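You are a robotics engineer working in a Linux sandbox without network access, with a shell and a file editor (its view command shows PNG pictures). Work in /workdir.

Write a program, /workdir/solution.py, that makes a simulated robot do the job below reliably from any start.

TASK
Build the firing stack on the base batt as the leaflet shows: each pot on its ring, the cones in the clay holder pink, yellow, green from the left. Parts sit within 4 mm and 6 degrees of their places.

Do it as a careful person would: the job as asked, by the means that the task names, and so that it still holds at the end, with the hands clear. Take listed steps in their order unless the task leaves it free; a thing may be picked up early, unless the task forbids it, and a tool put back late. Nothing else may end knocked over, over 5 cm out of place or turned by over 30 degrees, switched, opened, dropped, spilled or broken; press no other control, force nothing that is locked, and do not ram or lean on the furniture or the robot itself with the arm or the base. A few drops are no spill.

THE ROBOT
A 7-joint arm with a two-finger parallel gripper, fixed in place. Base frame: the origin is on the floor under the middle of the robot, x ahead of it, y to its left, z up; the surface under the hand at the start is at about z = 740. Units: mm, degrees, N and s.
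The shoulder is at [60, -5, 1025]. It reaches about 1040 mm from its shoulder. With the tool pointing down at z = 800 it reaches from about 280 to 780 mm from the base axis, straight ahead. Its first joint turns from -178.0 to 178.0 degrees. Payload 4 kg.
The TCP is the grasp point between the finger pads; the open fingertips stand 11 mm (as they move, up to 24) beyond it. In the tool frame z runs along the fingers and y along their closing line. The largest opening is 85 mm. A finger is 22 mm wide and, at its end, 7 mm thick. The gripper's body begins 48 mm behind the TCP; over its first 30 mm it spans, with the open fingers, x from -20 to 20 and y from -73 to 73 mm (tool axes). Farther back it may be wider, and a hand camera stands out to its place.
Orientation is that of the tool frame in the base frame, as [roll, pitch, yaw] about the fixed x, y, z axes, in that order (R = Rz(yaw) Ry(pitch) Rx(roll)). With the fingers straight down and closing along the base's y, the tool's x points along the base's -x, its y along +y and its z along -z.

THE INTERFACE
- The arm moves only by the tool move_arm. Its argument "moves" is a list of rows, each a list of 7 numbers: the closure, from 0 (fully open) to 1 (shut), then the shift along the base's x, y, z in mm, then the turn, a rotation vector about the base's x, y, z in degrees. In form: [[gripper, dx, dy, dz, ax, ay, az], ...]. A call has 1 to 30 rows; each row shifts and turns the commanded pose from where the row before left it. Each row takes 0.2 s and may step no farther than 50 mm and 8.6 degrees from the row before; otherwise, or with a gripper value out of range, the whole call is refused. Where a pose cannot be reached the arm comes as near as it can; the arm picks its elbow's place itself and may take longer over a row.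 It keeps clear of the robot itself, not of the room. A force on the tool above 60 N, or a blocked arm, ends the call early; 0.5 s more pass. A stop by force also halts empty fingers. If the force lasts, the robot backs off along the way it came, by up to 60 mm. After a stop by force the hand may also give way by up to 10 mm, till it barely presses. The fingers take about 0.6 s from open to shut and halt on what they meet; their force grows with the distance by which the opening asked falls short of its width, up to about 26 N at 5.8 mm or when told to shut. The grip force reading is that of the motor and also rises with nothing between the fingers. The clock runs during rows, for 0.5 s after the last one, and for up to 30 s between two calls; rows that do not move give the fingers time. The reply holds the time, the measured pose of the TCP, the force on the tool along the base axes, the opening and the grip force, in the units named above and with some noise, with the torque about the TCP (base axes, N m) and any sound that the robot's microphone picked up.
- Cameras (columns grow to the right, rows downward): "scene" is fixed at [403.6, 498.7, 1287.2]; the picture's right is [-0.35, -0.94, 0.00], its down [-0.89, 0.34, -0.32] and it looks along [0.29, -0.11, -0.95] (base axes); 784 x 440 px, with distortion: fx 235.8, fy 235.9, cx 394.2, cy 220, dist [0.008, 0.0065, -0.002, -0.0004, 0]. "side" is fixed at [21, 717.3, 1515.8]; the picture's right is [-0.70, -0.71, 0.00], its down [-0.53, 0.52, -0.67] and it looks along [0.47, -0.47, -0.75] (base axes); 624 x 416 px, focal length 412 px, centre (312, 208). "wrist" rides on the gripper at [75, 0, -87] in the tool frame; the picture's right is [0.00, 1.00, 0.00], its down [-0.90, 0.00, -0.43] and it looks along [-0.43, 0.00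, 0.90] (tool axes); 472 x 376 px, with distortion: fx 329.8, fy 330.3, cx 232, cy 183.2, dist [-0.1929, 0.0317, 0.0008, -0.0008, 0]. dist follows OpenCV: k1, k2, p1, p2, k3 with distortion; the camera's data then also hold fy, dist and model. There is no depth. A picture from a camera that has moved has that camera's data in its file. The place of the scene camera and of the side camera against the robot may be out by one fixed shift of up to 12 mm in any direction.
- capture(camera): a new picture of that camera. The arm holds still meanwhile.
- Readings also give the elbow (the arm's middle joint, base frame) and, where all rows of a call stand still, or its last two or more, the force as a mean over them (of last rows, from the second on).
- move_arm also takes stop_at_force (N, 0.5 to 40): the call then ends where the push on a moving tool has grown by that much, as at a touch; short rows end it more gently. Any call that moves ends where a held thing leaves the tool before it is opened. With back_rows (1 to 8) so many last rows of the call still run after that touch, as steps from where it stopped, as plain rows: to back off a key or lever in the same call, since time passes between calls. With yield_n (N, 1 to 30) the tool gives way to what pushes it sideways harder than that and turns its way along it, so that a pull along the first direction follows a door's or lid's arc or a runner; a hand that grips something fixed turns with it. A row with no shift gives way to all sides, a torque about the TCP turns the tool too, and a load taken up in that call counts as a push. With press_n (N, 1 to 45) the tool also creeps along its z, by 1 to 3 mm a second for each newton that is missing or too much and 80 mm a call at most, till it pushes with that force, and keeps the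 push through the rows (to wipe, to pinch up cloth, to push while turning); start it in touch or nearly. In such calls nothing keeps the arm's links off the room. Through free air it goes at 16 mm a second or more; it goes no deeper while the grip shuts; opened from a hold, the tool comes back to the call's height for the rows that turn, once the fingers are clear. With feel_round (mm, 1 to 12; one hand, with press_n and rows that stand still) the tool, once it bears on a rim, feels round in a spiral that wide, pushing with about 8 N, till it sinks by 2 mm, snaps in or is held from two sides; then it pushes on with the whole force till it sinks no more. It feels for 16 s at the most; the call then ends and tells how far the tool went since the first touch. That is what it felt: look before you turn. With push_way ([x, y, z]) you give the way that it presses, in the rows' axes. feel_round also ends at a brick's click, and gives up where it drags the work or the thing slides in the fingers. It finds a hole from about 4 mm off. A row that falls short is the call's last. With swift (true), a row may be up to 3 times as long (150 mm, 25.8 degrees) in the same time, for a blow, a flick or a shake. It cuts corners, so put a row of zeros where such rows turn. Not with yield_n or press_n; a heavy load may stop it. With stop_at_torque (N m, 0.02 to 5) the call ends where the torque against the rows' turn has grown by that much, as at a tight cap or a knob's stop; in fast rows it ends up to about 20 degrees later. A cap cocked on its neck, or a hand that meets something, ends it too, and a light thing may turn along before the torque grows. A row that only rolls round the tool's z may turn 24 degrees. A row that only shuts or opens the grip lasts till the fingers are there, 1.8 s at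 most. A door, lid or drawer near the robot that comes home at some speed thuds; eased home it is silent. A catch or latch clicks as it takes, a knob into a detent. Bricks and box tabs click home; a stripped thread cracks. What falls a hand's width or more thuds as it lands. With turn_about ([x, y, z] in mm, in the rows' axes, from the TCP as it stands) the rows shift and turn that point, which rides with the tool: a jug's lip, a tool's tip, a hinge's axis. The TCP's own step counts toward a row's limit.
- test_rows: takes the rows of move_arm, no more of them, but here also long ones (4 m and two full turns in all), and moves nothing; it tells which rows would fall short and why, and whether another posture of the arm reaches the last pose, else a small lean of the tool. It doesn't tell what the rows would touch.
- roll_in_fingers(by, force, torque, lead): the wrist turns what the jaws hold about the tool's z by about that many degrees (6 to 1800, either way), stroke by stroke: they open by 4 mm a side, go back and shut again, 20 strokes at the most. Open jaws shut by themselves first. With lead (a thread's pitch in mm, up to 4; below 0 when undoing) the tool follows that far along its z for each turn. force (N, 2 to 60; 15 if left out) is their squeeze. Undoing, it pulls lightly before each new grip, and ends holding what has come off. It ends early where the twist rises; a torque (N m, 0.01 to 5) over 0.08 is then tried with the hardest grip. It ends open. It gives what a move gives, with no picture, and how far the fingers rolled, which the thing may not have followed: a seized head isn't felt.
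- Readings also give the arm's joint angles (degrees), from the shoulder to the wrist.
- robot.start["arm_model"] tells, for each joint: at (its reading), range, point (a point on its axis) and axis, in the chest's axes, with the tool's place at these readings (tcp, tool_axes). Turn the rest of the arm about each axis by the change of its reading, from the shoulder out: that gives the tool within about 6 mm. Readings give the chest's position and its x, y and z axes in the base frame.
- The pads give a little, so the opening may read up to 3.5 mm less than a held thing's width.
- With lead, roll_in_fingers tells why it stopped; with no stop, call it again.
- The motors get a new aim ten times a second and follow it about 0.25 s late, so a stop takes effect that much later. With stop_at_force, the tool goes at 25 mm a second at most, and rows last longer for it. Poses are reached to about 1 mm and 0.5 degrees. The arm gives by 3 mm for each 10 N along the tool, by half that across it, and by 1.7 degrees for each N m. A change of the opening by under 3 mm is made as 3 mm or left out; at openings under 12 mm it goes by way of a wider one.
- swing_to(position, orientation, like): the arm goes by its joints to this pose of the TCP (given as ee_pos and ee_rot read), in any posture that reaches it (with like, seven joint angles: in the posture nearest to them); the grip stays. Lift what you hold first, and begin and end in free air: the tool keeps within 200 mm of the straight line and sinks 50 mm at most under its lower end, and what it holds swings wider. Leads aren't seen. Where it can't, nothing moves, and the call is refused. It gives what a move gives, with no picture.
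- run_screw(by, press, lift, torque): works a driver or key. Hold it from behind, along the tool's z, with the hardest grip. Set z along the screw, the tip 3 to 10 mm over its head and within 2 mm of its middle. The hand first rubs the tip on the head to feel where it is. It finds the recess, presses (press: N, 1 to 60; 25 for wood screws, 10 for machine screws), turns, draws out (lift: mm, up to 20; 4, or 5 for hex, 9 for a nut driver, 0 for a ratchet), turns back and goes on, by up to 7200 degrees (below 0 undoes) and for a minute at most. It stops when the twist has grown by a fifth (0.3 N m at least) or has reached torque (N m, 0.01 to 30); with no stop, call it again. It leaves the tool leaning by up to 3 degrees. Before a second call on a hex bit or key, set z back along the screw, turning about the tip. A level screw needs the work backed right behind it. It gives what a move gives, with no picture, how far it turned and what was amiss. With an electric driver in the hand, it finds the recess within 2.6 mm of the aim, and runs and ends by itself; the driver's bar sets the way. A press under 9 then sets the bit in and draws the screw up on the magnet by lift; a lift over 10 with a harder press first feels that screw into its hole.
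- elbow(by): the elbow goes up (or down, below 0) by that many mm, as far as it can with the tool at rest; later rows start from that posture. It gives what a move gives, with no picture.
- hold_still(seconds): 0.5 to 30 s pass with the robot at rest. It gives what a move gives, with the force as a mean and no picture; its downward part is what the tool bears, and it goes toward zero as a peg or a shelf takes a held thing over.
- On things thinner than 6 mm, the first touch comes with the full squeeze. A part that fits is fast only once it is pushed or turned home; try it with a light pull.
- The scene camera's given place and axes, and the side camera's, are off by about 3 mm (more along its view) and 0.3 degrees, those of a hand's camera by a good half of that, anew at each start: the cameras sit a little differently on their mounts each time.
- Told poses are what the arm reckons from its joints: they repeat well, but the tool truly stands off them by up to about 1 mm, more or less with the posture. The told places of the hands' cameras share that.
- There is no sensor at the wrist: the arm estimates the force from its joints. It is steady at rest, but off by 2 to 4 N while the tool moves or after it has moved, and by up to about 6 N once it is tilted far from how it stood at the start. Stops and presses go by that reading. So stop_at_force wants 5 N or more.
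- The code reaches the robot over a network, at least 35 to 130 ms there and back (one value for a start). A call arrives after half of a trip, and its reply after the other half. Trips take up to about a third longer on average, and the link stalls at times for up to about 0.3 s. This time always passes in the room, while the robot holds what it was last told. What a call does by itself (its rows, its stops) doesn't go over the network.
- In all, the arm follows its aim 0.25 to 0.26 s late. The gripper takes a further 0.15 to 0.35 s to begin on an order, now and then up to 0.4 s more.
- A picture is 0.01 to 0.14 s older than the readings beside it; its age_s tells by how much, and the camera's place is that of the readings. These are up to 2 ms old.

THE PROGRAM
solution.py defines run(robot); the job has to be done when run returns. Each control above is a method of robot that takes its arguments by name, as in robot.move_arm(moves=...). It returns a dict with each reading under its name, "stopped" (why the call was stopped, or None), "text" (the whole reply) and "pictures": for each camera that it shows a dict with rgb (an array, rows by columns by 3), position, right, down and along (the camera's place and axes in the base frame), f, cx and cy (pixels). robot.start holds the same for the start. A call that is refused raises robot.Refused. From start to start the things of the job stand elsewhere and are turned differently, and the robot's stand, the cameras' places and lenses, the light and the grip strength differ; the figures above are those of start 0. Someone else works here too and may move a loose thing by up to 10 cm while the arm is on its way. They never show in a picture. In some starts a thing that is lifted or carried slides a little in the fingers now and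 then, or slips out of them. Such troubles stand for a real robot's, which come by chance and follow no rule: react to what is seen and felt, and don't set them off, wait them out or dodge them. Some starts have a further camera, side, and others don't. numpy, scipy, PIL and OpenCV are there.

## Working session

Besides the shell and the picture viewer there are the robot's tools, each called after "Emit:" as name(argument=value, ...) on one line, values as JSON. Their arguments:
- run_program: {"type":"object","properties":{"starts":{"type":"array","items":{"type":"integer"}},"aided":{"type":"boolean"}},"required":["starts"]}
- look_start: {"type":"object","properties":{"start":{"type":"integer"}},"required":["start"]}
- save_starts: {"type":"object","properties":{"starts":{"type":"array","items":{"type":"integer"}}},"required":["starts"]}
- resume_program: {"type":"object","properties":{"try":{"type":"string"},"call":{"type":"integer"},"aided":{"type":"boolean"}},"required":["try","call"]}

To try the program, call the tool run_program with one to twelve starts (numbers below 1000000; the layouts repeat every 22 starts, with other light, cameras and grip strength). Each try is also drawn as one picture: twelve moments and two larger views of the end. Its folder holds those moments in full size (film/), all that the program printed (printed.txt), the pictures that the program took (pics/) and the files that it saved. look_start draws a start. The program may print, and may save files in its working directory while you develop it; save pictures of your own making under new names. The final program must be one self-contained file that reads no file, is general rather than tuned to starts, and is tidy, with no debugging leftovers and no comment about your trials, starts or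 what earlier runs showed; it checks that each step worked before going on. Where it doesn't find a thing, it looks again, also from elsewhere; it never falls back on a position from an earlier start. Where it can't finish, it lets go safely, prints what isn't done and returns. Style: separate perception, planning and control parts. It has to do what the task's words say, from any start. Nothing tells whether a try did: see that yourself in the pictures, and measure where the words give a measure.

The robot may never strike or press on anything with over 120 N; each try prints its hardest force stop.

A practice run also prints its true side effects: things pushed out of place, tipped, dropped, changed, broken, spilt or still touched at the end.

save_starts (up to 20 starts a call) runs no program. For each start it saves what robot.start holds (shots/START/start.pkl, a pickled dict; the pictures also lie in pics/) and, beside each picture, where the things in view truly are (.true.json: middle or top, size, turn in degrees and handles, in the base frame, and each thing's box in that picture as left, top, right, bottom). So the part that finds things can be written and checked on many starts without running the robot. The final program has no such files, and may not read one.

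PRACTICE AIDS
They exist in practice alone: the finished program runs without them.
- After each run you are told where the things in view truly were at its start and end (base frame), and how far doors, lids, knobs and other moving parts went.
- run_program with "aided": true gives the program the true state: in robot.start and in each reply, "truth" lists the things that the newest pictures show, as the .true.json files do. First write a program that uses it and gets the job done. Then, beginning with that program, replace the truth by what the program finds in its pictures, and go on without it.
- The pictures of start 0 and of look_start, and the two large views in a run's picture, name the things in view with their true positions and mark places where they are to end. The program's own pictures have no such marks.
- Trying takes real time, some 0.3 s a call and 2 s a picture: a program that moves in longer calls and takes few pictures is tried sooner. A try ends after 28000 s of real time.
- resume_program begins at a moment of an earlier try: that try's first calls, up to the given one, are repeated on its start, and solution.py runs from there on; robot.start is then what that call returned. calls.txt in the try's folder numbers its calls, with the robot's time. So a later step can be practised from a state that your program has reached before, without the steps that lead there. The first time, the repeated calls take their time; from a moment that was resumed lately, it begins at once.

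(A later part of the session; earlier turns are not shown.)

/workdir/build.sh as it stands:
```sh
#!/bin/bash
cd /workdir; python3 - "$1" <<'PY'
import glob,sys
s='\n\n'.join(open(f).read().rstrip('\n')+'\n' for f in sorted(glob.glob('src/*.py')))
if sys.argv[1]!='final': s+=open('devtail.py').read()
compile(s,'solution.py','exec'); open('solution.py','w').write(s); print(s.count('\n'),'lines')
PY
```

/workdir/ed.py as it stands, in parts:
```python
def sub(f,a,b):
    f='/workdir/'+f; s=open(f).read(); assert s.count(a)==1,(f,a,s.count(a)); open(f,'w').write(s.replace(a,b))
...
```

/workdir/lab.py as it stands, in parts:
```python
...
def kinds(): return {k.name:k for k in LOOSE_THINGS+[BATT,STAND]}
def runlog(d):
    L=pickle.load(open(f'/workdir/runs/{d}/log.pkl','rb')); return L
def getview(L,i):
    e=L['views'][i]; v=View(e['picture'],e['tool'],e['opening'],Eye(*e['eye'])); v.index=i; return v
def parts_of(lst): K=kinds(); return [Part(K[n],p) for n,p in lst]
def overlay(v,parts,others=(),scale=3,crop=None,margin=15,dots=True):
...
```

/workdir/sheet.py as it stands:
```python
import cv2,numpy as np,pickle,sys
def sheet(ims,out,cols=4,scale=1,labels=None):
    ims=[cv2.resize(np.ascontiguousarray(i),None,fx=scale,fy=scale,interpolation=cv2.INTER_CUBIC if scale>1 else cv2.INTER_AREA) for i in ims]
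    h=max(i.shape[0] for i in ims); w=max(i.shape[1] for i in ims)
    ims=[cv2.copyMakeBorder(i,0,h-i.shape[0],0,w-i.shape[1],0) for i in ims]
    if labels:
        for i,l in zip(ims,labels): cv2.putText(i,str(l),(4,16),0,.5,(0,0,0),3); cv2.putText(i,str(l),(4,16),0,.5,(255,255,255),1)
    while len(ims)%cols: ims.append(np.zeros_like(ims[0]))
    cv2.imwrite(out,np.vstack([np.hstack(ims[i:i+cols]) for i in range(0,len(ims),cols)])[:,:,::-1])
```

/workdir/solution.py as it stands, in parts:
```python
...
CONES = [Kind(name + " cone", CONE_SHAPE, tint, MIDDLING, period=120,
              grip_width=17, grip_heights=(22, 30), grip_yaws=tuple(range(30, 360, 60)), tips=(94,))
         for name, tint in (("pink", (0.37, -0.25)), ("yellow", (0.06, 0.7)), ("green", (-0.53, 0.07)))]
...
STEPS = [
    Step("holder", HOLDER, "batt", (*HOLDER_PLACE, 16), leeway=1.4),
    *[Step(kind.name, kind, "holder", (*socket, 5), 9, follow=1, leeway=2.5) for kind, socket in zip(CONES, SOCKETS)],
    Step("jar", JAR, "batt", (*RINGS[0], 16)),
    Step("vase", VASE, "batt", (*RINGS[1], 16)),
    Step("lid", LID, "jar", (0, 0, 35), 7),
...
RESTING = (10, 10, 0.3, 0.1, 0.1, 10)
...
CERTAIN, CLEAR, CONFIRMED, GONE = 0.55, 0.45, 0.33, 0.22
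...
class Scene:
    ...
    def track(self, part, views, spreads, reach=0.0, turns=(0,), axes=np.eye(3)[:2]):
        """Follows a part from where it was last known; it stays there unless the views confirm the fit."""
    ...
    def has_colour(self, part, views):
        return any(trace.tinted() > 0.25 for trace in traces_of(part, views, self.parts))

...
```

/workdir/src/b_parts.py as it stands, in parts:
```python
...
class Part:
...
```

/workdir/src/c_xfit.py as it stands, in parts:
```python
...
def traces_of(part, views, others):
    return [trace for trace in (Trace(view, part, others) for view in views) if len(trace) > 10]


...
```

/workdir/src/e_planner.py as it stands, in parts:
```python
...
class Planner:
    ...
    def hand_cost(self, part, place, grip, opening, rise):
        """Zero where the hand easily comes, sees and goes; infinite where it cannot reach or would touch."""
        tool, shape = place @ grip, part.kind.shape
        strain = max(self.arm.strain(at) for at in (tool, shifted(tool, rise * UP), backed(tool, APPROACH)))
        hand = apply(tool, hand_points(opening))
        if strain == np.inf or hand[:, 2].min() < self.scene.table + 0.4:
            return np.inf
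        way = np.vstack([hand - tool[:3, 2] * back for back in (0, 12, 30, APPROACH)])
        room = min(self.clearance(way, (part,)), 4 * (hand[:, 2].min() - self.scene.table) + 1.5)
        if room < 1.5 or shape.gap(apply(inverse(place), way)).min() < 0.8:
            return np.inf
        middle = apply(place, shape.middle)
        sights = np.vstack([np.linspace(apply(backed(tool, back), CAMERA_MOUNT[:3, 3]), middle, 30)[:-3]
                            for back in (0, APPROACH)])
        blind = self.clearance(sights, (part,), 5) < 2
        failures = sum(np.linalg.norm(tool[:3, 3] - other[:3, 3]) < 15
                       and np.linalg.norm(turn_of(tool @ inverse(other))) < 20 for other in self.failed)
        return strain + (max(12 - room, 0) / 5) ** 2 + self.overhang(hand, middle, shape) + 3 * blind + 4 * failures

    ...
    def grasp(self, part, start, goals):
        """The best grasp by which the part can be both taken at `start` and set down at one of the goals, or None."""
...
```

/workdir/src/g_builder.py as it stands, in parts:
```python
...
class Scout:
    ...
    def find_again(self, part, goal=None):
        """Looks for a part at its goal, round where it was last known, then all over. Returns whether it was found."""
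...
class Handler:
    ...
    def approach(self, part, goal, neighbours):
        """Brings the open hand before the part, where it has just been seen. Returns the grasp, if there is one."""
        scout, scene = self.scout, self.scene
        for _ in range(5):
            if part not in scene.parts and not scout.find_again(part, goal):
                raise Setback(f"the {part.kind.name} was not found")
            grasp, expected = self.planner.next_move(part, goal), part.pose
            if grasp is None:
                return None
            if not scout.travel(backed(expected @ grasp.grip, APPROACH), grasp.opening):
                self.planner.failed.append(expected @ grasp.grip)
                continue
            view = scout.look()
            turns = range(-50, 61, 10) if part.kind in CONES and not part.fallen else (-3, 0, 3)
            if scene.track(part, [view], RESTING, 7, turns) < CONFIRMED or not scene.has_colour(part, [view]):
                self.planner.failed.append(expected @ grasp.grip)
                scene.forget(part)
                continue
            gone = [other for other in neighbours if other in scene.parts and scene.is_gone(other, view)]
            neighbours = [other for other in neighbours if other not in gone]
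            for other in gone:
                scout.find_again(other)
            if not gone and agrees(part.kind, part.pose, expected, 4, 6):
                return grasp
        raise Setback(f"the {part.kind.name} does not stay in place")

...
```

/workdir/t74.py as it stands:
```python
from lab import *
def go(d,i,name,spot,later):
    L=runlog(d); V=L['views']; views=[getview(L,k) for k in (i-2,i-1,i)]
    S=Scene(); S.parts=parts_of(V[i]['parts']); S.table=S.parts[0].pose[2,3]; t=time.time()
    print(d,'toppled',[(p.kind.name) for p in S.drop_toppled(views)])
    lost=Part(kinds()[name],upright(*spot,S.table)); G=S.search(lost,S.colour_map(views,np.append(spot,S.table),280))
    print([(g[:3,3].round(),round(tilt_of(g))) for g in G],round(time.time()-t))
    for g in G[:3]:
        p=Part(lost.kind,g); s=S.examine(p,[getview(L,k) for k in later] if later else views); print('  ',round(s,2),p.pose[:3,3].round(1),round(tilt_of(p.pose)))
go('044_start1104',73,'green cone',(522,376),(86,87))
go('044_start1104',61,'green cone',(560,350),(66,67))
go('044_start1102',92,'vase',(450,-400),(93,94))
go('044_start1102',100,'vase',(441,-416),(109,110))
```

```bash
cd /workdir; sed -i '/^go(/d' t74.py; cat >> t74.py <<'E'
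if __name__=='__main__': go('043_start132009',32,'pink cone',(262,-516),None)
E
python3 t74.py; ./build.sh; cat faults4.py >> solution.py; cat >> solution.py <<'E'
_DROPS = lambda r: [*r.choice([k.name for k in CONES], 2, replace=False), r.choice(["jar", "vase"])]
TRIES_PER_STEP, SETBACKS_IN_ALL = 3, 6
STEPS[:] = STEPS[:6]
_SEED = 7
E
python3 -c "import solution"
```

```text
043_start132009 toppled []
[(array([ 284., -461.,  770.]), 0), (array([ 299., -440.,  777.]), 94), (array([ 263., -460.,  777.]), 94)] 4
   0.63 [ 284.5 -459.3  762. ] 1
   0.35 [ 247.1 -462.6  776.5] 94
   0.36 [ 249.1 -462.5  776.5] 94
2133 lines
```

Emit:
run_program(starts=[1100,1102,1104,1105,1107,1113,1115,1117], aided=true)

```text
start 1100: the program ran to its end; ended at 545 s after 312 calls; force stops 0; side effects: none; picture: runs/045_start1100/film.png
truly, at the start (base frame, mm): base batt middle [454.0, 137.0, 752.0], turned -179.0 degrees; tall kiln prop middle [385.0, 250.0, 787.0], turned 96.0 degrees; tall kiln prop middle [399.0, 419.0, 787.0], turned 133.0 degrees; tall kiln prop middle [331.0, 327.0, 787.0], turned 175.0 degrees; short kiln prop middle [683.0, 128.0, 773.0], turned -43.0 degrees; short kiln prop middle [369.0, -25.0, 773.0], turned -177.0 degrees; short kiln prop middle [297.0, -84.0, 773.0], turned -41.0 degrees; slotted shelf middle [534.0, 516.0, 762.0], turned -86.0 degrees; slotted shelf middle [565.0, -55.0, 762.0], turned -90.0 degrees; cone holder middle [598.0, 121.0, 747.0], turned -87.0 degrees; firing cone middle [654.0, 77.0, 769.0], turned -97.0 degrees; firing cone middle [565.0, 361.0, 769.0], turned -67.0 degrees; firing cone middle [706.0, 244.0, 769.0], turned 117.0 degrees; salt jar middle [451.0, 286.0, 761.0], turned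 -160.0 degrees; salt jar lid middle [326.0, 456.0, 753.0], turned -148.0 degrees; bud vase middle [406.0, -101.0, 773.0], turned 12.0 degrees
truly, at the end (base frame, mm): base batt middle [455.0, 137.0, 752.0], turned -179.0 degrees; tall kiln prop middle [385.0, 250.0, 787.0], turned 96.0 degrees; tall kiln prop middle [399.0, 419.0, 787.0], turned 133.0 degrees; tall kiln prop middle [331.0, 327.0, 787.0], turned 175.0 degrees; short kiln prop middle [683.0, 128.0, 773.0], turned -43.0 degrees; short kiln prop middle [369.0, -25.0, 773.0], turned -177.0 degrees; short kiln prop middle [297.0, -84.0, 773.0], turned -41.0 degrees; slotted shelf middle [534.0, 516.0, 762.0], turned -86.0 degrees; slotted shelf middle [565.0, -55.0, 762.0], turned -90.0 degrees; cone holder middle [455.0, 186.0, 763.0], turned -179.0 degrees; firing cone middle [488.0, 190.0, 790.0], turned -60.0 degrees; firing cone middle [458.0, 190.0, 790.0], turned -59.0 degrees; firing cone middle [422.0, 190.0, 790.0], turned 61.0 degrees; salt jar middle [521.0, 114.0, 777.0], turned 166.0 degrees; salt jar lid middle [326.0, 456.0, 753.0], turned -148.0 degrees; bud vase middle [389.0, 112.0, 789.0], turned 41.0 degrees
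[116s] Setback: the pink cone was dropped.
[327s] Setback: the green cone was dropped.
[469s] Setback: the jar was dropped.
[544s] The stack is built.

start 1102: the program ran to its end; ended at 523 s after 288 calls; force stops 0; side effects: none; picture: runs/045_start1102/film.png
truly, at the start (base frame, mm): base batt middle [555.0, -309.0, 752.0], turned -142.0 degrees; tall kiln prop middle [417.0, -272.0, 787.0], turned -147.0 degrees; tall kiln prop middle [662.0, -204.0, 787.0], turned -44.0 degrees; tall kiln prop middle [753.0, -13.0, 787.0], turned 98.0 degrees; short kiln prop middle [410.0, -416.0, 773.0], turned -77.0 degrees; short kiln prop middle [270.0, -442.0, 773.0], turned -31.0 degrees; short kiln prop middle [491.0, -192.0, 773.0], turned -121.0 degrees; slotted shelf middle [856.0, -134.0, 762.0], turned -139.0 degrees; slotted shelf middle [467.0, -561.0, 762.0], turned -140.0 degrees; cone holder middle [647.0, -496.0, 747.0], turned -40.0 degrees; firing cone middle [755.0, -428.0, 769.0], turned 25.0 degrees; firing cone middle [725.0, -259.0, 769.0], turned 147.0 degrees; firing cone middle [803.0, -363.0, 769.0], turned -121.0 degrees; salt jar middle [624.0, -113.0, 761.0], turned -132.0 degrees; salt jar lid middle [685.0, -58.0, 753.0], turned 65.0 degrees; bud vase middle [285.0, -610.0, 773.0], turned -134.0 degrees
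truly, at the end (base frame, mm): base batt middle [555.0, -309.0, 752.0], turned -142.0 degrees; tall kiln prop middle [417.0, -272.0, 787.0], turned -147.0 degrees; tall kiln prop middle [662.0, -204.0, 787.0], turned -44.0 degrees; tall kiln prop middle [753.0, -13.0, 787.0], turned 98.0 degrees; short kiln prop middle [410.0, -416.0, 773.0], turned -77.0 degrees; short kiln prop middle [270.0, -442.0, 773.0], turned -31.0 degrees; short kiln prop middle [491.0, -192.0, 773.0], turned -121.0 degrees; slotted shelf middle [856.0, -134.0, 762.0], turned -139.0 degrees; slotted shelf middle [467.0, -561.0, 762.0], turned -140.0 degrees; cone holder middle [525.0, -270.0, 763.0], turned -142.0 degrees; firing cone middle [547.0, -246.0, 790.0], turned -22.0 degrees; firing cone middle [520.0, -269.0, 790.0], turned 98.0 degrees; firing cone middle [500.0, -284.0, 790.0], turned -22.0 degrees; salt jar middle [622.0, -287.0, 777.0], turned -153.0 degrees; salt jar lid middle [685.0, -58.0, 753.0], turned 65.0 degrees; bud vase middle [517.0, -368.0, 789.0], turned -96.0 degrees
[98s] Setback: the pink cone was dropped.
[230s] Setback: the yellow cone was dropped.
[486s] Setback: the jar was dropped.
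[523s] The stack is built.

start 1104: the program ran to its end; ended at 523 s after 242 calls; force stops 0; side effects: none; picture: runs/045_start1104/film.png
truly, at the start (base frame, mm): base batt middle [459.0, 276.0, 752.0], turned -45.0 degrees; tall kiln prop middle [526.0, 109.0, 787.0], turned 139.0 degrees; tall kiln prop middle [121.0, 528.0, 787.0], turned -86.0 degrees; tall kiln prop middle [221.0, 312.0, 787.0], turned -62.0 degrees; short kiln prop middle [576.0, -17.0, 773.0], turned 14.0 degrees; short kiln prop middle [526.0, 40.0, 773.0], turned 96.0 degrees; short kiln prop middle [693.0, -82.0, 773.0], turned 111.0 degrees; slotted shelf middle [350.0, 496.0, 762.0], turned -46.0 degrees; slotted shelf middle [732.0, 148.0, 762.0], turned -46.0 degrees; cone holder middle [656.0, 300.0, 747.0], turned -98.0 degrees; firing cone middle [616.0, 378.0, 769.0], turned -171.0 degrees; firing cone middle [524.0, 504.0, 769.0], turned -70.0 degrees; firing cone middle [524.0, 386.0, 769.0], turned -43.0 degrees; salt jar middle [184.0, 390.0, 761.0], turned -119.0 degrees; salt jar lid middle [100.0, 457.0, 753.0], turned -51.0 degrees; bud vase middle [827.0, -41.0, 773.0], turned -95.0 degrees
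truly, at the end (base frame, mm): base batt middle [459.0, 276.0, 752.0], turned -45.0 degrees; tall kiln prop middle [526.0, 109.0, 787.0], turned 139.0 degrees; tall kiln prop middle [121.0, 528.0, 787.0], turned -86.0 degrees; tall kiln prop middle [221.0, 312.0, 787.0], turned -62.0 degrees; short kiln prop middle [576.0, -17.0, 773.0], turned 14.0 degrees; short kiln prop middle [526.0, 40.0, 773.0], turned 96.0 degrees; short kiln prop middle [693.0, -82.0, 773.0], turned 111.0 degrees; slotted shelf middle [350.0, 496.0, 762.0], turned -46.0 degrees; slotted shelf middle [732.0, 148.0, 762.0], turned -46.0 degrees; cone holder middle [425.0, 242.0, 763.0], turned -46.0 degrees; firing cone middle [403.0, 258.0, 790.0], turned -165.0 degrees; firing cone middle [459.0, 452.0, 747.0], turned 138.0 degrees; firing cone middle [524.0, 386.0, 769.0], turned -43.0 degrees; salt jar middle [184.0, 390.0, 761.0], turned -119.0 degrees; salt jar lid middle [100.0, 457.0, 753.0], turned -51.0 degrees; bud vase middle [827.0, -41.0, 773.0], turned -95.0 degrees
[126s] Setback: the yellow cone was dropped.
[319s] Setback: the yellow cone does not stay in place.
[488s] Setback: the yellow cone does not stay in place.
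[523s] Not done: yellow cone, green cone, jar, vase.

start 1105: the program ran to its end; ended at 689 s after 369 calls; force stops 0; side effects: none; picture: runs/045_start1105/film.png
truly, at the start (base frame, mm): base batt middle [286.0, -527.0, 752.0], turned -178.0 degrees; tall kiln prop middle [370.0, -748.0, 787.0], turned 138.0 degrees; tall kiln prop middle [270.0, -409.0, 787.0], turned 151.0 degrees; tall kiln prop middle [601.0, -463.0, 787.0], turned -137.0 degrees; short kiln prop middle [197.0, -408.0, 773.0], turned -93.0 degrees; short kiln prop middle [-14.0, -346.0, 773.0], turned -167.0 degrees; short kiln prop middle [38.0, -408.0, 773.0], turned -107.0 degrees; slotted shelf middle [603.0, -615.0, 762.0], turned -158.0 degrees; slotted shelf middle [41.0, -622.0, 762.0], turned 179.0 degrees; cone holder middle [209.0, -696.0, 747.0], turned -148.0 degrees; firing cone middle [315.0, -648.0, 769.0], turned 180.0 degrees; firing cone middle [446.0, -720.0, 769.0], turned -112.0 degrees; firing cone middle [355.0, -648.0, 769.0], turned 180.0 degrees; salt jar middle [731.0, -378.0, 761.0], turned -94.0 degrees; salt jar lid middle [675.0, -453.0, 753.0], turned -174.0 degrees; bud vase middle [132.0, -424.0, 773.0], turned -26.0 degrees
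truly, at the end (base frame, mm): base batt middle [286.0, -527.0, 752.0], turned -178.0 degrees; tall kiln prop middle [370.0, -748.0, 787.0], turned 138.0 degrees; tall kiln prop middle [267.0, -406.0, 787.0], turned 148.0 degrees; tall kiln prop middle [601.0, -463.0, 787.0], turned -137.0 degrees; short kiln prop middle [197.0, -408.0, 773.0], turned -93.0 degrees; short kiln prop middle [-14.0, -346.0, 773.0], turned -167.0 degrees; short kiln prop middle [38.0, -408.0, 773.0], turned -107.0 degrees; slotted shelf middle [603.0, -615.0, 762.0], turned -158.0 degrees; slotted shelf middle [41.0, -622.0, 762.0], turned 179.0 degrees; cone holder middle [285.0, -479.0, 763.0], turned -177.0 degrees; firing cone middle [312.0, -474.0, 790.0], turned 62.0 degrees; firing cone middle [284.0, -479.0, 790.0], turned -177.0 degrees; firing cone middle [257.0, -476.0, 790.0], turned -57.0 degrees; salt jar middle [353.0, -549.0, 777.0], turned 84.0 degrees; salt jar lid middle [675.0, -453.0, 753.0], turned -174.0 degrees; bud vase middle [221.0, -554.0, 789.0], turned -23.0 degrees
[99s] Setback: the pink cone was dropped.
[222s] Setback: the yellow cone was dropped.
[534s] Setback: the jar was dropped.
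[689s] The stack is built.

start 1107: the program ran to its end; ended at 417 s after 248 calls; force stops 0; side effects: none; picture: runs/045_start1107/film.png
truly, at the start (base frame, mm): base batt middle [487.0, -182.0, 752.0], turned -131.0 degrees; tall kiln prop middle [599.0, -66.0, 787.0], turned 49.0 degrees; tall kiln prop middle [510.0, 88.0, 787.0], turned -119.0 degrees; tall kiln prop middle [650.0, 242.0, 787.0], turned 37.0 degrees; short kiln prop middle [319.0, -241.0, 773.0], turned 23.0 degrees; short kiln prop middle [86.0, -387.0, 773.0], turned 10.0 degrees; short kiln prop middle [209.0, -304.0, 773.0], turned 15.0 degrees; slotted shelf middle [798.0, -26.0, 762.0], turned -122.0 degrees; slotted shelf middle [396.0, -435.0, 762.0], turned -143.0 degrees; cone holder middle [545.0, -348.0, 747.0], turned 149.0 degrees; firing cone middle [639.0, -212.0, 769.0], turned -140.0 degrees; firing cone middle [608.0, -306.0, 769.0], turned 156.0 degrees; firing cone middle [688.0, -276.0, 769.0], turned -77.0 degrees; salt jar middle [771.0, 186.0, 761.0], turned -127.0 degrees; salt jar lid middle [697.0, 77.0, 753.0], turned 127.0 degrees; bud vase middle [265.0, -369.0, 773.0], turned -107.0 degrees
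truly, at the end (base frame, mm): base batt middle [487.0, -182.0, 752.0], turned -131.0 degrees; tall kiln prop middle [599.0, -66.0, 787.0], turned 49.0 degrees; tall kiln prop middle [510.0, 88.0, 787.0], turned -119.0 degrees; tall kiln prop middle [650.0, 242.0, 787.0], turned 37.0 degrees; short kiln prop middle [319.0, -241.0, 773.0], turned 23.0 degrees; short kiln prop middle [86.0, -387.0, 773.0], turned 10.0 degrees; short kiln prop middle [209.0, -304.0, 773.0], turned 15.0 degrees; slotted shelf middle [798.0, -26.0, 762.0], turned -122.0 degrees; slotted shelf middle [396.0, -435.0, 762.0], turned -143.0 degrees; cone holder middle [451.0, -150.0, 763.0], turned -131.0 degrees; firing cone middle [470.0, -128.0, 790.0], turned -131.0 degrees; firing cone middle [446.0, -150.0, 790.0], turned 109.0 degrees; firing cone middle [431.0, -173.0, 790.0], turned -132.0 degrees; salt jar middle [548.0, -148.0, 777.0], turned -146.0 degrees; salt jar lid middle [697.0, 77.0, 753.0], turned 127.0 degrees; bud vase middle [462.0, -247.0, 789.0], turned -73.0 degrees
[110s] Setback: the pink cone was dropped.
[207s] Setback: the yellow cone was dropped.
[382s] Setback: the jar was dropped.
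[417s] The stack is built.

start 1113: the program ran to its end; ended at 807 s after 432 calls; force stops 0; side effects: none; picture: runs/045_start1113/film.png
truly, at the start (base frame, mm): base batt middle [475.0, -193.0, 752.0], turned -133.0 degrees; tall kiln prop middle [523.0, -48.0, 787.0], turned -120.0 degrees; tall kiln prop middle [310.0, -84.0, 787.0], turned 119.0 degrees; tall kiln prop middle [580.0, 144.0, 787.0], turned -15.0 degrees; short kiln prop middle [176.0, -256.0, 773.0], turned -173.0 degrees; short kiln prop middle [140.0, -422.0, 773.0], turned 84.0 degrees; short kiln prop middle [227.0, -547.0, 773.0], turned -138.0 degrees; slotted shelf middle [719.0, -47.0, 762.0], turned -133.0 degrees; slotted shelf middle [359.0, -443.0, 762.0], turned -128.0 degrees; cone holder middle [563.0, -364.0, 747.0], turned -138.0 degrees; firing cone middle [549.0, -288.0, 769.0], turned -129.0 degrees; firing cone middle [652.0, -209.0, 769.0], turned -136.0 degrees; firing cone middle [658.0, -332.0, 769.0], turned 47.0 degrees; salt jar middle [759.0, 122.0, 761.0], turned -129.0 degrees; salt jar lid middle [435.0, 2.0, 753.0], turned -99.0 degrees; bud vase middle [177.0, -358.0, 773.0], turned -85.0 degrees
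truly, at the end (base frame, mm): base batt middle [475.0, -193.0, 752.0], turned -133.0 degrees; tall kiln prop middle [523.0, -48.0, 787.0], turned -120.0 degrees; tall kiln prop middle [310.0, -84.0, 787.0], turned 119.0 degrees; tall kiln prop middle [580.0, 144.0, 787.0], turned -15.0 degrees; short kiln prop middle [176.0, -256.0, 773.0], turned -173.0 degrees; short kiln prop middle [140.0, -422.0, 773.0], turned 84.0 degrees; short kiln prop middle [227.0, -547.0, 773.0], turned -138.0 degrees; slotted shelf middle [720.0, -46.0, 762.0], turned -132.0 degrees; slotted shelf middle [359.0, -443.0, 762.0], turned -128.0 degrees; cone holder middle [440.0, -159.0, 763.0], turned -133.0 degrees; firing cone middle [461.0, -138.0, 790.0], turned -133.0 degrees; firing cone middle [439.0, -155.0, 790.0], turned -13.0 degrees; firing cone middle [415.0, -180.0, 790.0], turned 106.0 degrees; salt jar middle [539.0, -162.0, 777.0], turned 91.0 degrees; salt jar lid middle [435.0, 2.0, 753.0], turned -99.0 degrees; bud vase middle [448.0, -257.0, 789.0], turned -54.0 degrees
[102s] Setback: the pink cone was dropped.
[275s] Setback: the yellow cone was dropped.
[486s] Setback: the jar was dropped.
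[635s] Setback: the jar does not sit right.
[806s] The stack is built.

start 1115: the program ran to its end; ended at 539 s after 306 calls; force stops 0; side effects: none; picture: runs/045_start1115/film.png
truly, at the start (base frame, mm): base batt middle [561.0, -95.0, 752.0], turned -137.0 degrees; tall kiln prop middle [674.0, -251.0, 787.0], turned 72.0 degrees; tall kiln prop middle [426.0, 16.0, 787.0], turned -128.0 degrees; tall kiln prop middle [793.0, 340.0, 787.0], turned -84.0 degrees; short kiln prop middle [359.0, -434.0, 773.0], turned 30.0 degrees; short kiln prop middle [469.0, -12.0, 773.0], turned -125.0 degrees; short kiln prop middle [433.0, -157.0, 773.0], turned -38.0 degrees; slotted shelf middle [801.0, 55.0, 762.0], turned -135.0 degrees; slotted shelf middle [467.0, -332.0, 762.0], turned -135.0 degrees; cone holder middle [601.0, -222.0, 747.0], turned -134.0 degrees; firing cone middle [663.0, -304.0, 769.0], turned -73.0 degrees; firing cone middle [732.0, -186.0, 769.0], turned 12.0 degrees; firing cone middle [813.0, -84.0, 769.0], turned -27.0 degrees; salt jar middle [879.0, 188.0, 761.0], turned 118.0 degrees; salt jar lid middle [708.0, 186.0, 753.0], turned 111.0 degrees; bud vase middle [268.0, -360.0, 773.0], turned -20.0 degrees
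truly, at the end (base frame, mm): base batt middle [561.0, -95.0, 752.0], turned -137.0 degrees; tall kiln prop middle [674.0, -251.0, 787.0], turned 72.0 degrees; tall kiln prop middle [426.0, 16.0, 787.0], turned -128.0 degrees; tall kiln prop middle [793.0, 340.0, 787.0], turned -84.0 degrees; short kiln prop middle [359.0, -434.0, 773.0], turned 30.0 degrees; short kiln prop middle [469.0, -12.0, 773.0], turned -125.0 degrees; short kiln prop middle [433.0, -157.0, 773.0], turned -38.0 degrees; slotted shelf middle [800.0, 54.0, 762.0], turned -134.0 degrees; slotted shelf middle [467.0, -332.0, 762.0], turned -135.0 degrees; cone holder middle [529.0, -58.0, 763.0], turned -138.0 degrees; firing cone middle [550.0, -33.0, 790.0], turned -17.0 degrees; firing cone middle [525.0, -56.0, 790.0], turned 102.0 degrees; firing cone middle [502.0, -77.0, 790.0], turned 102.0 degrees; salt jar middle [626.0, -68.0, 777.0], turned 131.0 degrees; salt jar lid middle [708.0, 186.0, 753.0], turned 111.0 degrees; bud vase middle [529.0, -157.0, 789.0], turned 23.0 degrees
[112s] Setback: the pink cone was dropped.
[312s] Setback: the green cone was dropped.
[452s] Setback: the jar was dropped.
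[539s] The stack is built.

start 1117: the program ran to its end; ended at 485 s after 287 calls; force stops 0; side effects: none; picture: runs/045_start1117/film.png
truly, at the start (base frame, mm): base batt middle [394.0, 329.0, 752.0], turned -35.0 degrees; tall kiln prop middle [477.0, 540.0, 787.0], turned 174.0 degrees; tall kiln prop middle [265.0, 421.0, 787.0], turned 130.0 degrees; tall kiln prop middle [133.0, 422.0, 787.0], turned 117.0 degrees; short kiln prop middle [525.0, -20.0, 773.0], turned -88.0 degrees; short kiln prop middle [513.0, 499.0, 773.0], turned -165.0 degrees; short kiln prop middle [700.0, -3.0, 773.0], turned -136.0 degrees; slotted shelf middle [324.0, 597.0, 762.0], turned -46.0 degrees; slotted shelf middle [670.0, 185.0, 762.0], turned -62.0 degrees; cone holder middle [598.0, 351.0, 747.0], turned 32.0 degrees; firing cone middle [483.0, 433.0, 769.0], turned -45.0 degrees; firing cone middle [426.0, 490.0, 769.0], turned -45.0 degrees; firing cone middle [455.0, 461.0, 769.0], turned -45.0 degrees; salt jar middle [145.0, 587.0, 761.0], turned 127.0 degrees; salt jar lid middle [280.0, 245.0, 753.0], turned -123.0 degrees; bud vase middle [420.0, 56.0, 773.0], turned -101.0 degrees
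truly, at the end (base frame, mm): base batt middle [394.0, 329.0, 752.0], turned -35.0 degrees; tall kiln prop middle [477.0, 540.0, 787.0], turned 174.0 degrees; tall kiln prop middle [265.0, 421.0, 787.0], turned 130.0 degrees; tall kiln prop middle [133.0, 422.0, 787.0], turned 117.0 degrees; short kiln prop middle [525.0, -20.0, 773.0], turned -88.0 degrees; short kiln prop middle [513.0, 499.0, 773.0], turned -165.0 degrees; short kiln prop middle [700.0, -3.0, 773.0], turned -136.0 degrees; slotted shelf middle [324.0, 597.0, 762.0], turned -46.0 degrees; slotted shelf middle [670.0, 185.0, 762.0], turned -62.0 degrees; cone holder middle [367.0, 289.0, 763.0], turned -35.0 degrees; firing cone middle [343.0, 306.0, 790.0], turned -35.0 degrees; firing cone middle [367.0, 288.0, 790.0], turned -35.0 degrees; firing cone middle [387.0, 270.0, 790.0], turned 84.0 degrees; salt jar middle [353.0, 387.0, 777.0], turned 90.0 degrees; salt jar lid middle [280.0, 245.0, 753.0], turned -123.0 degrees; bud vase middle [461.0, 311.0, 789.0], turned -76.0 degrees
[121s] Setback: the yellow cone was dropped.
[245s] Setback: the green cone was dropped.
[427s] Setback: the jar was dropped.
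[484s] The stack is built.
```

```bash
cd /workdir; grep -c SLID runs/045_*/notes.txt | head -0; grep " slide " runs/045_*/notes.txt | cut -c1-160; sed -n '/DROP yellow/,/does not stay/p' runs/045_start1104/notes.txt | cut -c1-170; python3 - <<'E'
from lab import *
L=runlog('045_start1104'); ims=[];lab=[]
idx=[t for t in L['tracks'] if t['by']=='approach' and 'yellow' in t['kind']][1:7]
for t in idx:
    v=getview(L,t['view']); P=Part(kinds()[t['kind']],t['before']); ims.append(overlay(v,[P],parts_of(L['views'][t['view']]['parts'])[:0],scale=1,crop='all')); lab.append(f"v{t['view']} s{t['support']:.2f}")
sheet(ims,'v/a.png',3,1,lab)
E
```

```text
runs/045_start1100/notes.txt: 179.4 v39  slide pink cone (576.2 140.1 762.8) F (-1.5 -0.3 -0.4) 
runs/045_start1102/notes.txt: 280.6 v58  slide yellow cone (703.0 -272.4 746.1) F (-2.2 0.9 -2.3) 
runs/045_start1102/notes.txt: 325.6 v64  slide yellow cone (679.1 -251.9 746.2) F (-0.6 1.0 -2.2) 
runs/045_start1105/notes.txt: 291.9 v62  slide yellow cone (339.6 -395.5 748.4) F (0.4 1.1 -1.5) 
runs/045_start1105/notes.txt: 336.3 v68  slide yellow cone (333.5 -384.1 746.4) F (-0.3 0.6 -0.7) 
runs/045_start1105/notes.txt: 378.0 v74  slide yellow cone (334.9 -388.1 746.2) F (0.0 0.4 0.3) 
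runs/045_start1113/notes.txt: 164.9 v35  slide pink cone (531.7 -169.7 762.7) F (0.6 0.9 0.3) 
runs/045_start1113/notes.txt: 335.5 v68  slide yellow cone (709.7 -260.6 746.0) F (1.7 -0.2 0.3) 
runs/045_start1117/notes.txt: 300.3 v67  slide green cone (577.5 371.4 746.5) F (0.3 0.8 -1.2) 
 120.8 v32  DROP yellow cone row 6/15 z 895 to go 142
 126.1 v32  ## Setback: the yellow cone was dropped.
 126.1 v32  verify yellow cone s0.00  
 134.7 v35    track drop_toppled bowl ok s0.75 d (0.6 0.0 0.1) (0.0 0.0 -0.0)
 134.7 v35    track drop_toppled cup ok s0.67 d (0.7 -0.1 0.0) (0.0 -0.0 0.0)
 134.7 v35    track drop_toppled tall prop ok s0.85 d (1.0 -1.7 0.0) (-0.0 -0.0 0.0)
 134.7 v35    track drop_toppled short prop ok s0.85 d (1.2 -1.1 -0.0) (-0.0 0.0 0.0)
 134.7 v35    track drop_toppled green cone ok s0.54 d (1.2 1.6 0.0) (0.0 -0.0 -0.6)
 134.7 v35  search yellow cone [('(439 431 746)', 94), ('(479 468 773)', 94), ('(473 488 746)', 94)] [9s cpu]
 150.2 v37  examine yellow cone s0.60 (458.5 452.3 744.6) tilt 94 
 150.2 v37  verify yellow cone s0.60 (439.2 430.8 746.6) tilt 94 yaw 138 
 150.2 v37  find_again True yellow cone (439.2 430.8 746.6) tilt 94 [10s cpu]
 158.2 v39    stack ok s0.70 d (-0.2 0.1 -0.2) (0.0 0.0 -0.1)
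 158.2 v39    track inspect pink cone ok s0.71 d (0.3 0.1 0.8) (0.1 -0.4 -0.2)
 158.2 v39    INSP True pink cone (-0.4 -0.5 1.0)(0.3 0.1 0.3)
 158.2 v39    track inspect cone holder ok s0.76 d (-0.0 0.1 0.0) (0.4 0.1 -0.1)
 158.2 v39    INSP True holder (0.5 0.8 0.3)(0.5 -0.1 -0.4)
 158.2 v39  inspect open 4 
 158.2 v39  stopover yellow cone None 
 158.2 v39  stopover yellow cone (np.float64(18.4), '(516 233 762)') 
 163.3 v40    track approach yellow cone LOST s0.00 d (0.0 0.0 0.0) (0.0 -0.0 -0.0)
 163.3 v40  verify yellow cone s0.00  
 172.4 v43    track drop_toppled bowl ok s0.71 d (-0.7 -1.1 0.0) (-0.0 0.0 0.0)
 172.4 v43    track drop_toppled green cone ok s0.64 d (-0.2 -1.0 0.0) (0.0 -0.0 0.3)
 172.4 v43  search yellow cone [('(439 431 746)', 94), ('(443 435 746)', 94), ('(481 469 773)', 94)] [10s cpu]
 188.8 v45  examine yellow cone s0.56 (458.6 452.0 744.8) tilt 94 
 188.8 v45  verify yellow cone s0.56 (439.3 430.5 746.8) tilt 94 yaw 138 
 188.8 v45  find_again True yellow cone (439.3 430.5 746.8) tilt 94 [11s cpu]
 188.8 v45  stopover yellow cone None 
 188.8 v45  stopover yellow cone (np.float64(22.1), '(516 233 762)') 
 194.1 v46    track approach yellow cone LOST s0.00 d (0.0 0.0 0.0) (0.0 0.0 0.0)
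 194.1 v46  verify yellow cone s0.00  
 203.3 v49    track drop_toppled bowl ok s0.72 d (0.3 0.0 0.0) (-0.0 0.0 0.0)
 203.3 v49    track drop_toppled green cone ok s0.67 d (0.0 0.3 0.0) (0.0 0.0 1.2)
 203.3 v49  search yellow cone [('(439 431 746)', 94), ('(443 435 746)', 94), ('(466 484 773)', 94)] [10s cpu]
 220.0 v51  examine yellow cone s0.56 (458.8 452.1 744.7) tilt 94 
 220.0 v51  verify yellow cone s0.56 (439.5 430.5 746.8) tilt 94 yaw 138 
 220.0 v51  find_again True yellow cone (439.5 430.5 746.8) tilt 94 [11s cpu]
 220.0 v51  stopover yellow cone None 
 220.0 v51  stopover yellow cone (np.float64(26.0), '(516 233 762)') 
 225.5 v52    track approach yellow cone LOST s0.00 d (0.0 0.0 0.0) (0.0 -0.0 0.0)
 225.5 v52  verify yellow cone s0.00  
 234.6 v55    track drop_toppled bowl ok s0.70 d (0.3 0.2 0.0) (-0.0 0.0 0.0)
 234.6 v55    track drop_toppled green cone ok s0.68 d (0.1 -0.1 -0.0) (0.0 -0.0 0.6)
 234.6 v55  search yellow cone [('(439 431 746)', 94), ('(466 484 773)', 94), ('(450 443 740)', 0)] [11s cpu]
 251.6 v57  examine yellow cone s0.57 (458.8 452.0 744.6) tilt 94 
 251.6 v57  verify yellow cone s0.57 (439.5 430.4 746.7) tilt 94 yaw 138 
 251.6 v57  find_again True yellow cone (439.5 430.4 746.7) tilt 94 [11s cpu]
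 251.6 v57  stopover yellow cone None 
 251.6 v57  stopover yellow cone (np.float64(30.1), '(516 233 762)') 
 256.8 v58    track approach yellow cone LOST s0.00 d (0.0 0.0 0.0) (0.0 -0.0 0.0)
 256.8 v58  verify yellow cone s0.00  
 265.8 v61    track drop_toppled bowl ok s0.69 d (-0.4 -0.4 0.0) (-0.0 0.0 0.0)
 265.8 v61    track drop_toppled green cone ok s0.64 d (-0.1 -0.1 -0.0) (-0.0 0.0 -0.1)
 265.8 v61  search yellow cone [('(439 431 746)', 94), ('(466 484 773)', 94), ('(453 446 740)', 0)] [11s cpu]
 282.9 v63  examine yellow cone s0.52 (458.8 452.0 744.6) tilt 94 [8s cpu]
 296.4 v65  examine yellow cone s0.00 (449.6 460.8 770.8) tilt 93 [7s cpu]
 308.9 v67  examine yellow cone s0.20 (439.2 444.4 768.9) tilt 0 
 308.9 v67  verify yellow cone s0.52 (439.5 430.4 746.7) tilt 94 yaw 138 [21s cpu]
 308.9 v67  find_again True yellow cone (439.5 430.4 746.7) tilt 94 [32s cpu]
 308.9 v67  stopover yellow cone None 
 308.9 v67  stopover yellow cone (np.float64(34.0), '(516 233 762)') 
 319.1 v68    track approach yellow cone LOST s0.00 d (0.0 0.0 0.0) (0.0 0.0 -0.0)
 319.1 v68  ## Setback: the yellow cone does not stay in place.
```

View /workdir/v/a.png

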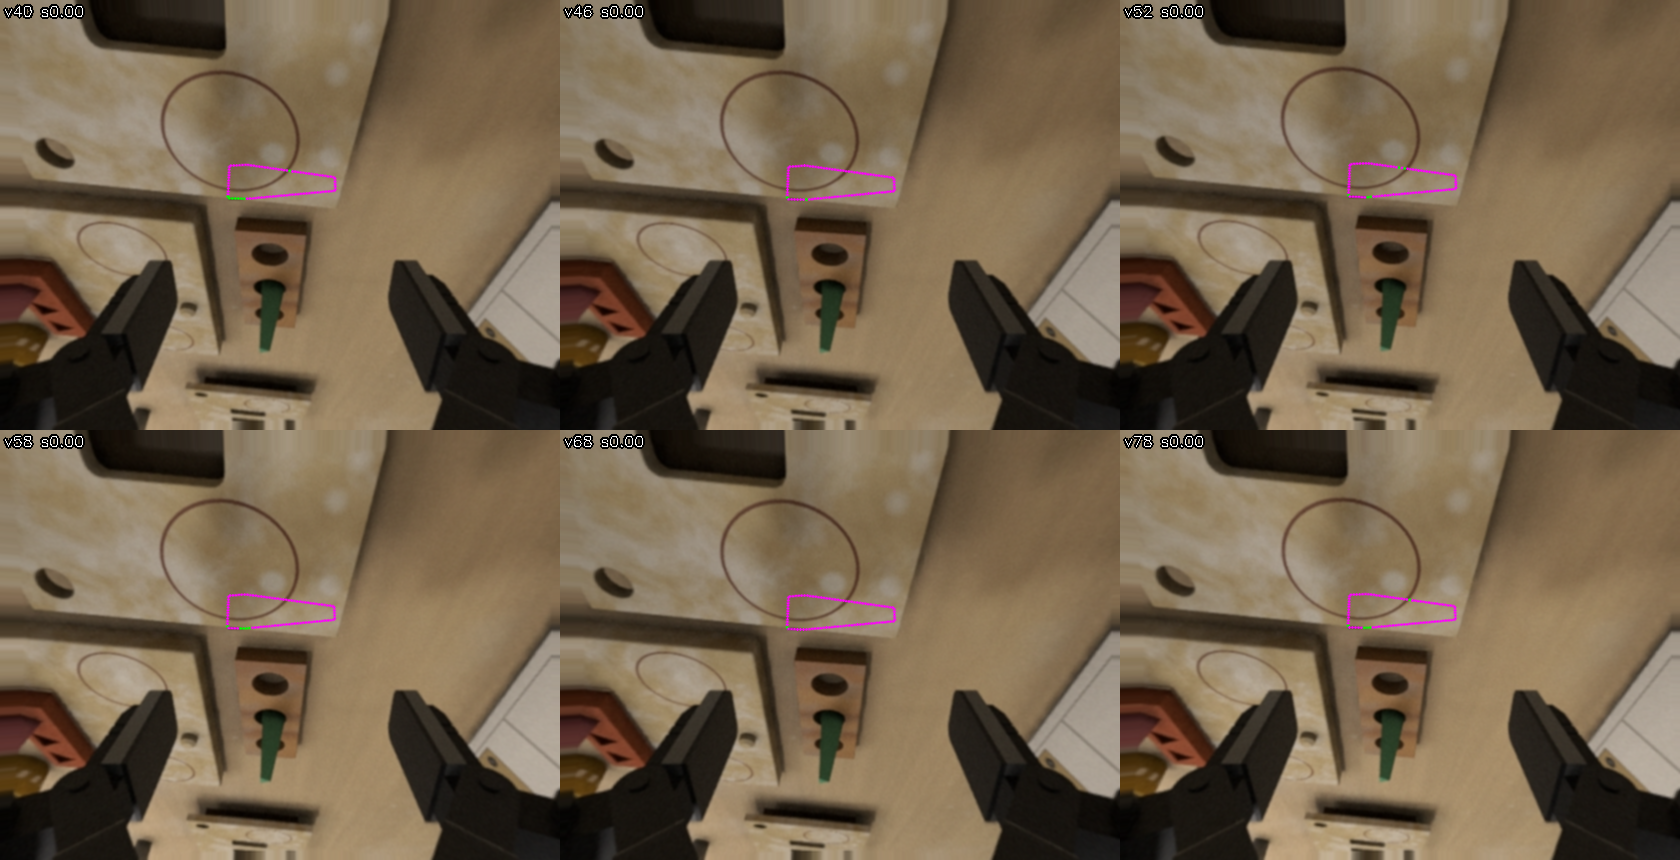

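```bash
cd /workdir; python3 - <<'E'
from ed import *
sub('src/g_builder.py','''            if part not in scene.parts and not scout.find_again(part, goal):
''','''            searched = part not in scene.parts
            if searched and not scout.find_again(part, goal):
''')
sub('src/g_builder.py','''            if scene.track(part, [view], RESTING, 7, turns) < CONFIRMED or not scene.has_colour(part, [view]):
                self.planner.failed.append(expected @ grasp.grip)
''','''            if searched and not traces_of(part, [view], scene.parts):
                return grasp
            if scene.track(part, [view], RESTING, 7, turns) < CONFIRMED or not scene.has_colour(part, [view]):
                self.planner.failed.append(expected @ grasp.grip)
''')
sub('src/e_planner.py','''        return strain + (max(12 - room, 0) / 5)''','''        if part.fallen and failures > 2:
            return np.inf
        return strain + (max(12 - room, 0) / 5)''')
E
grep -n "def traces_of" -A6 src/c_xfit.py; ./build.sh; cat faults4.py >> solution.py; cat >> solution.py <<'E'
_DROPS = lambda r: [*r.choice([k.name for k in CONES], 2, replace=False), r.choice(["jar", "vase"])]
TRIES_PER_STEP, SETBACKS_IN_ALL = 3, 6
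STEPS[:] = STEPS[:6]
_SEED = 7
E
python3 -c "import solution"
```

```text
86:def traces_of(part, views, others):
87-    return [trace for trace in (Trace(view, part, others) for view in views) if len(trace) > 10]
88-
89-
90-def refine(group, views, others, spreads, reaches=(3, 2, 1.5)):
91-    """Fits parts that move as one to the views. Returns the share of their edges that the views confirm."""
92-    origins, middle = {part: part.pose for part in group}, group[0].middle
2138 lines
```

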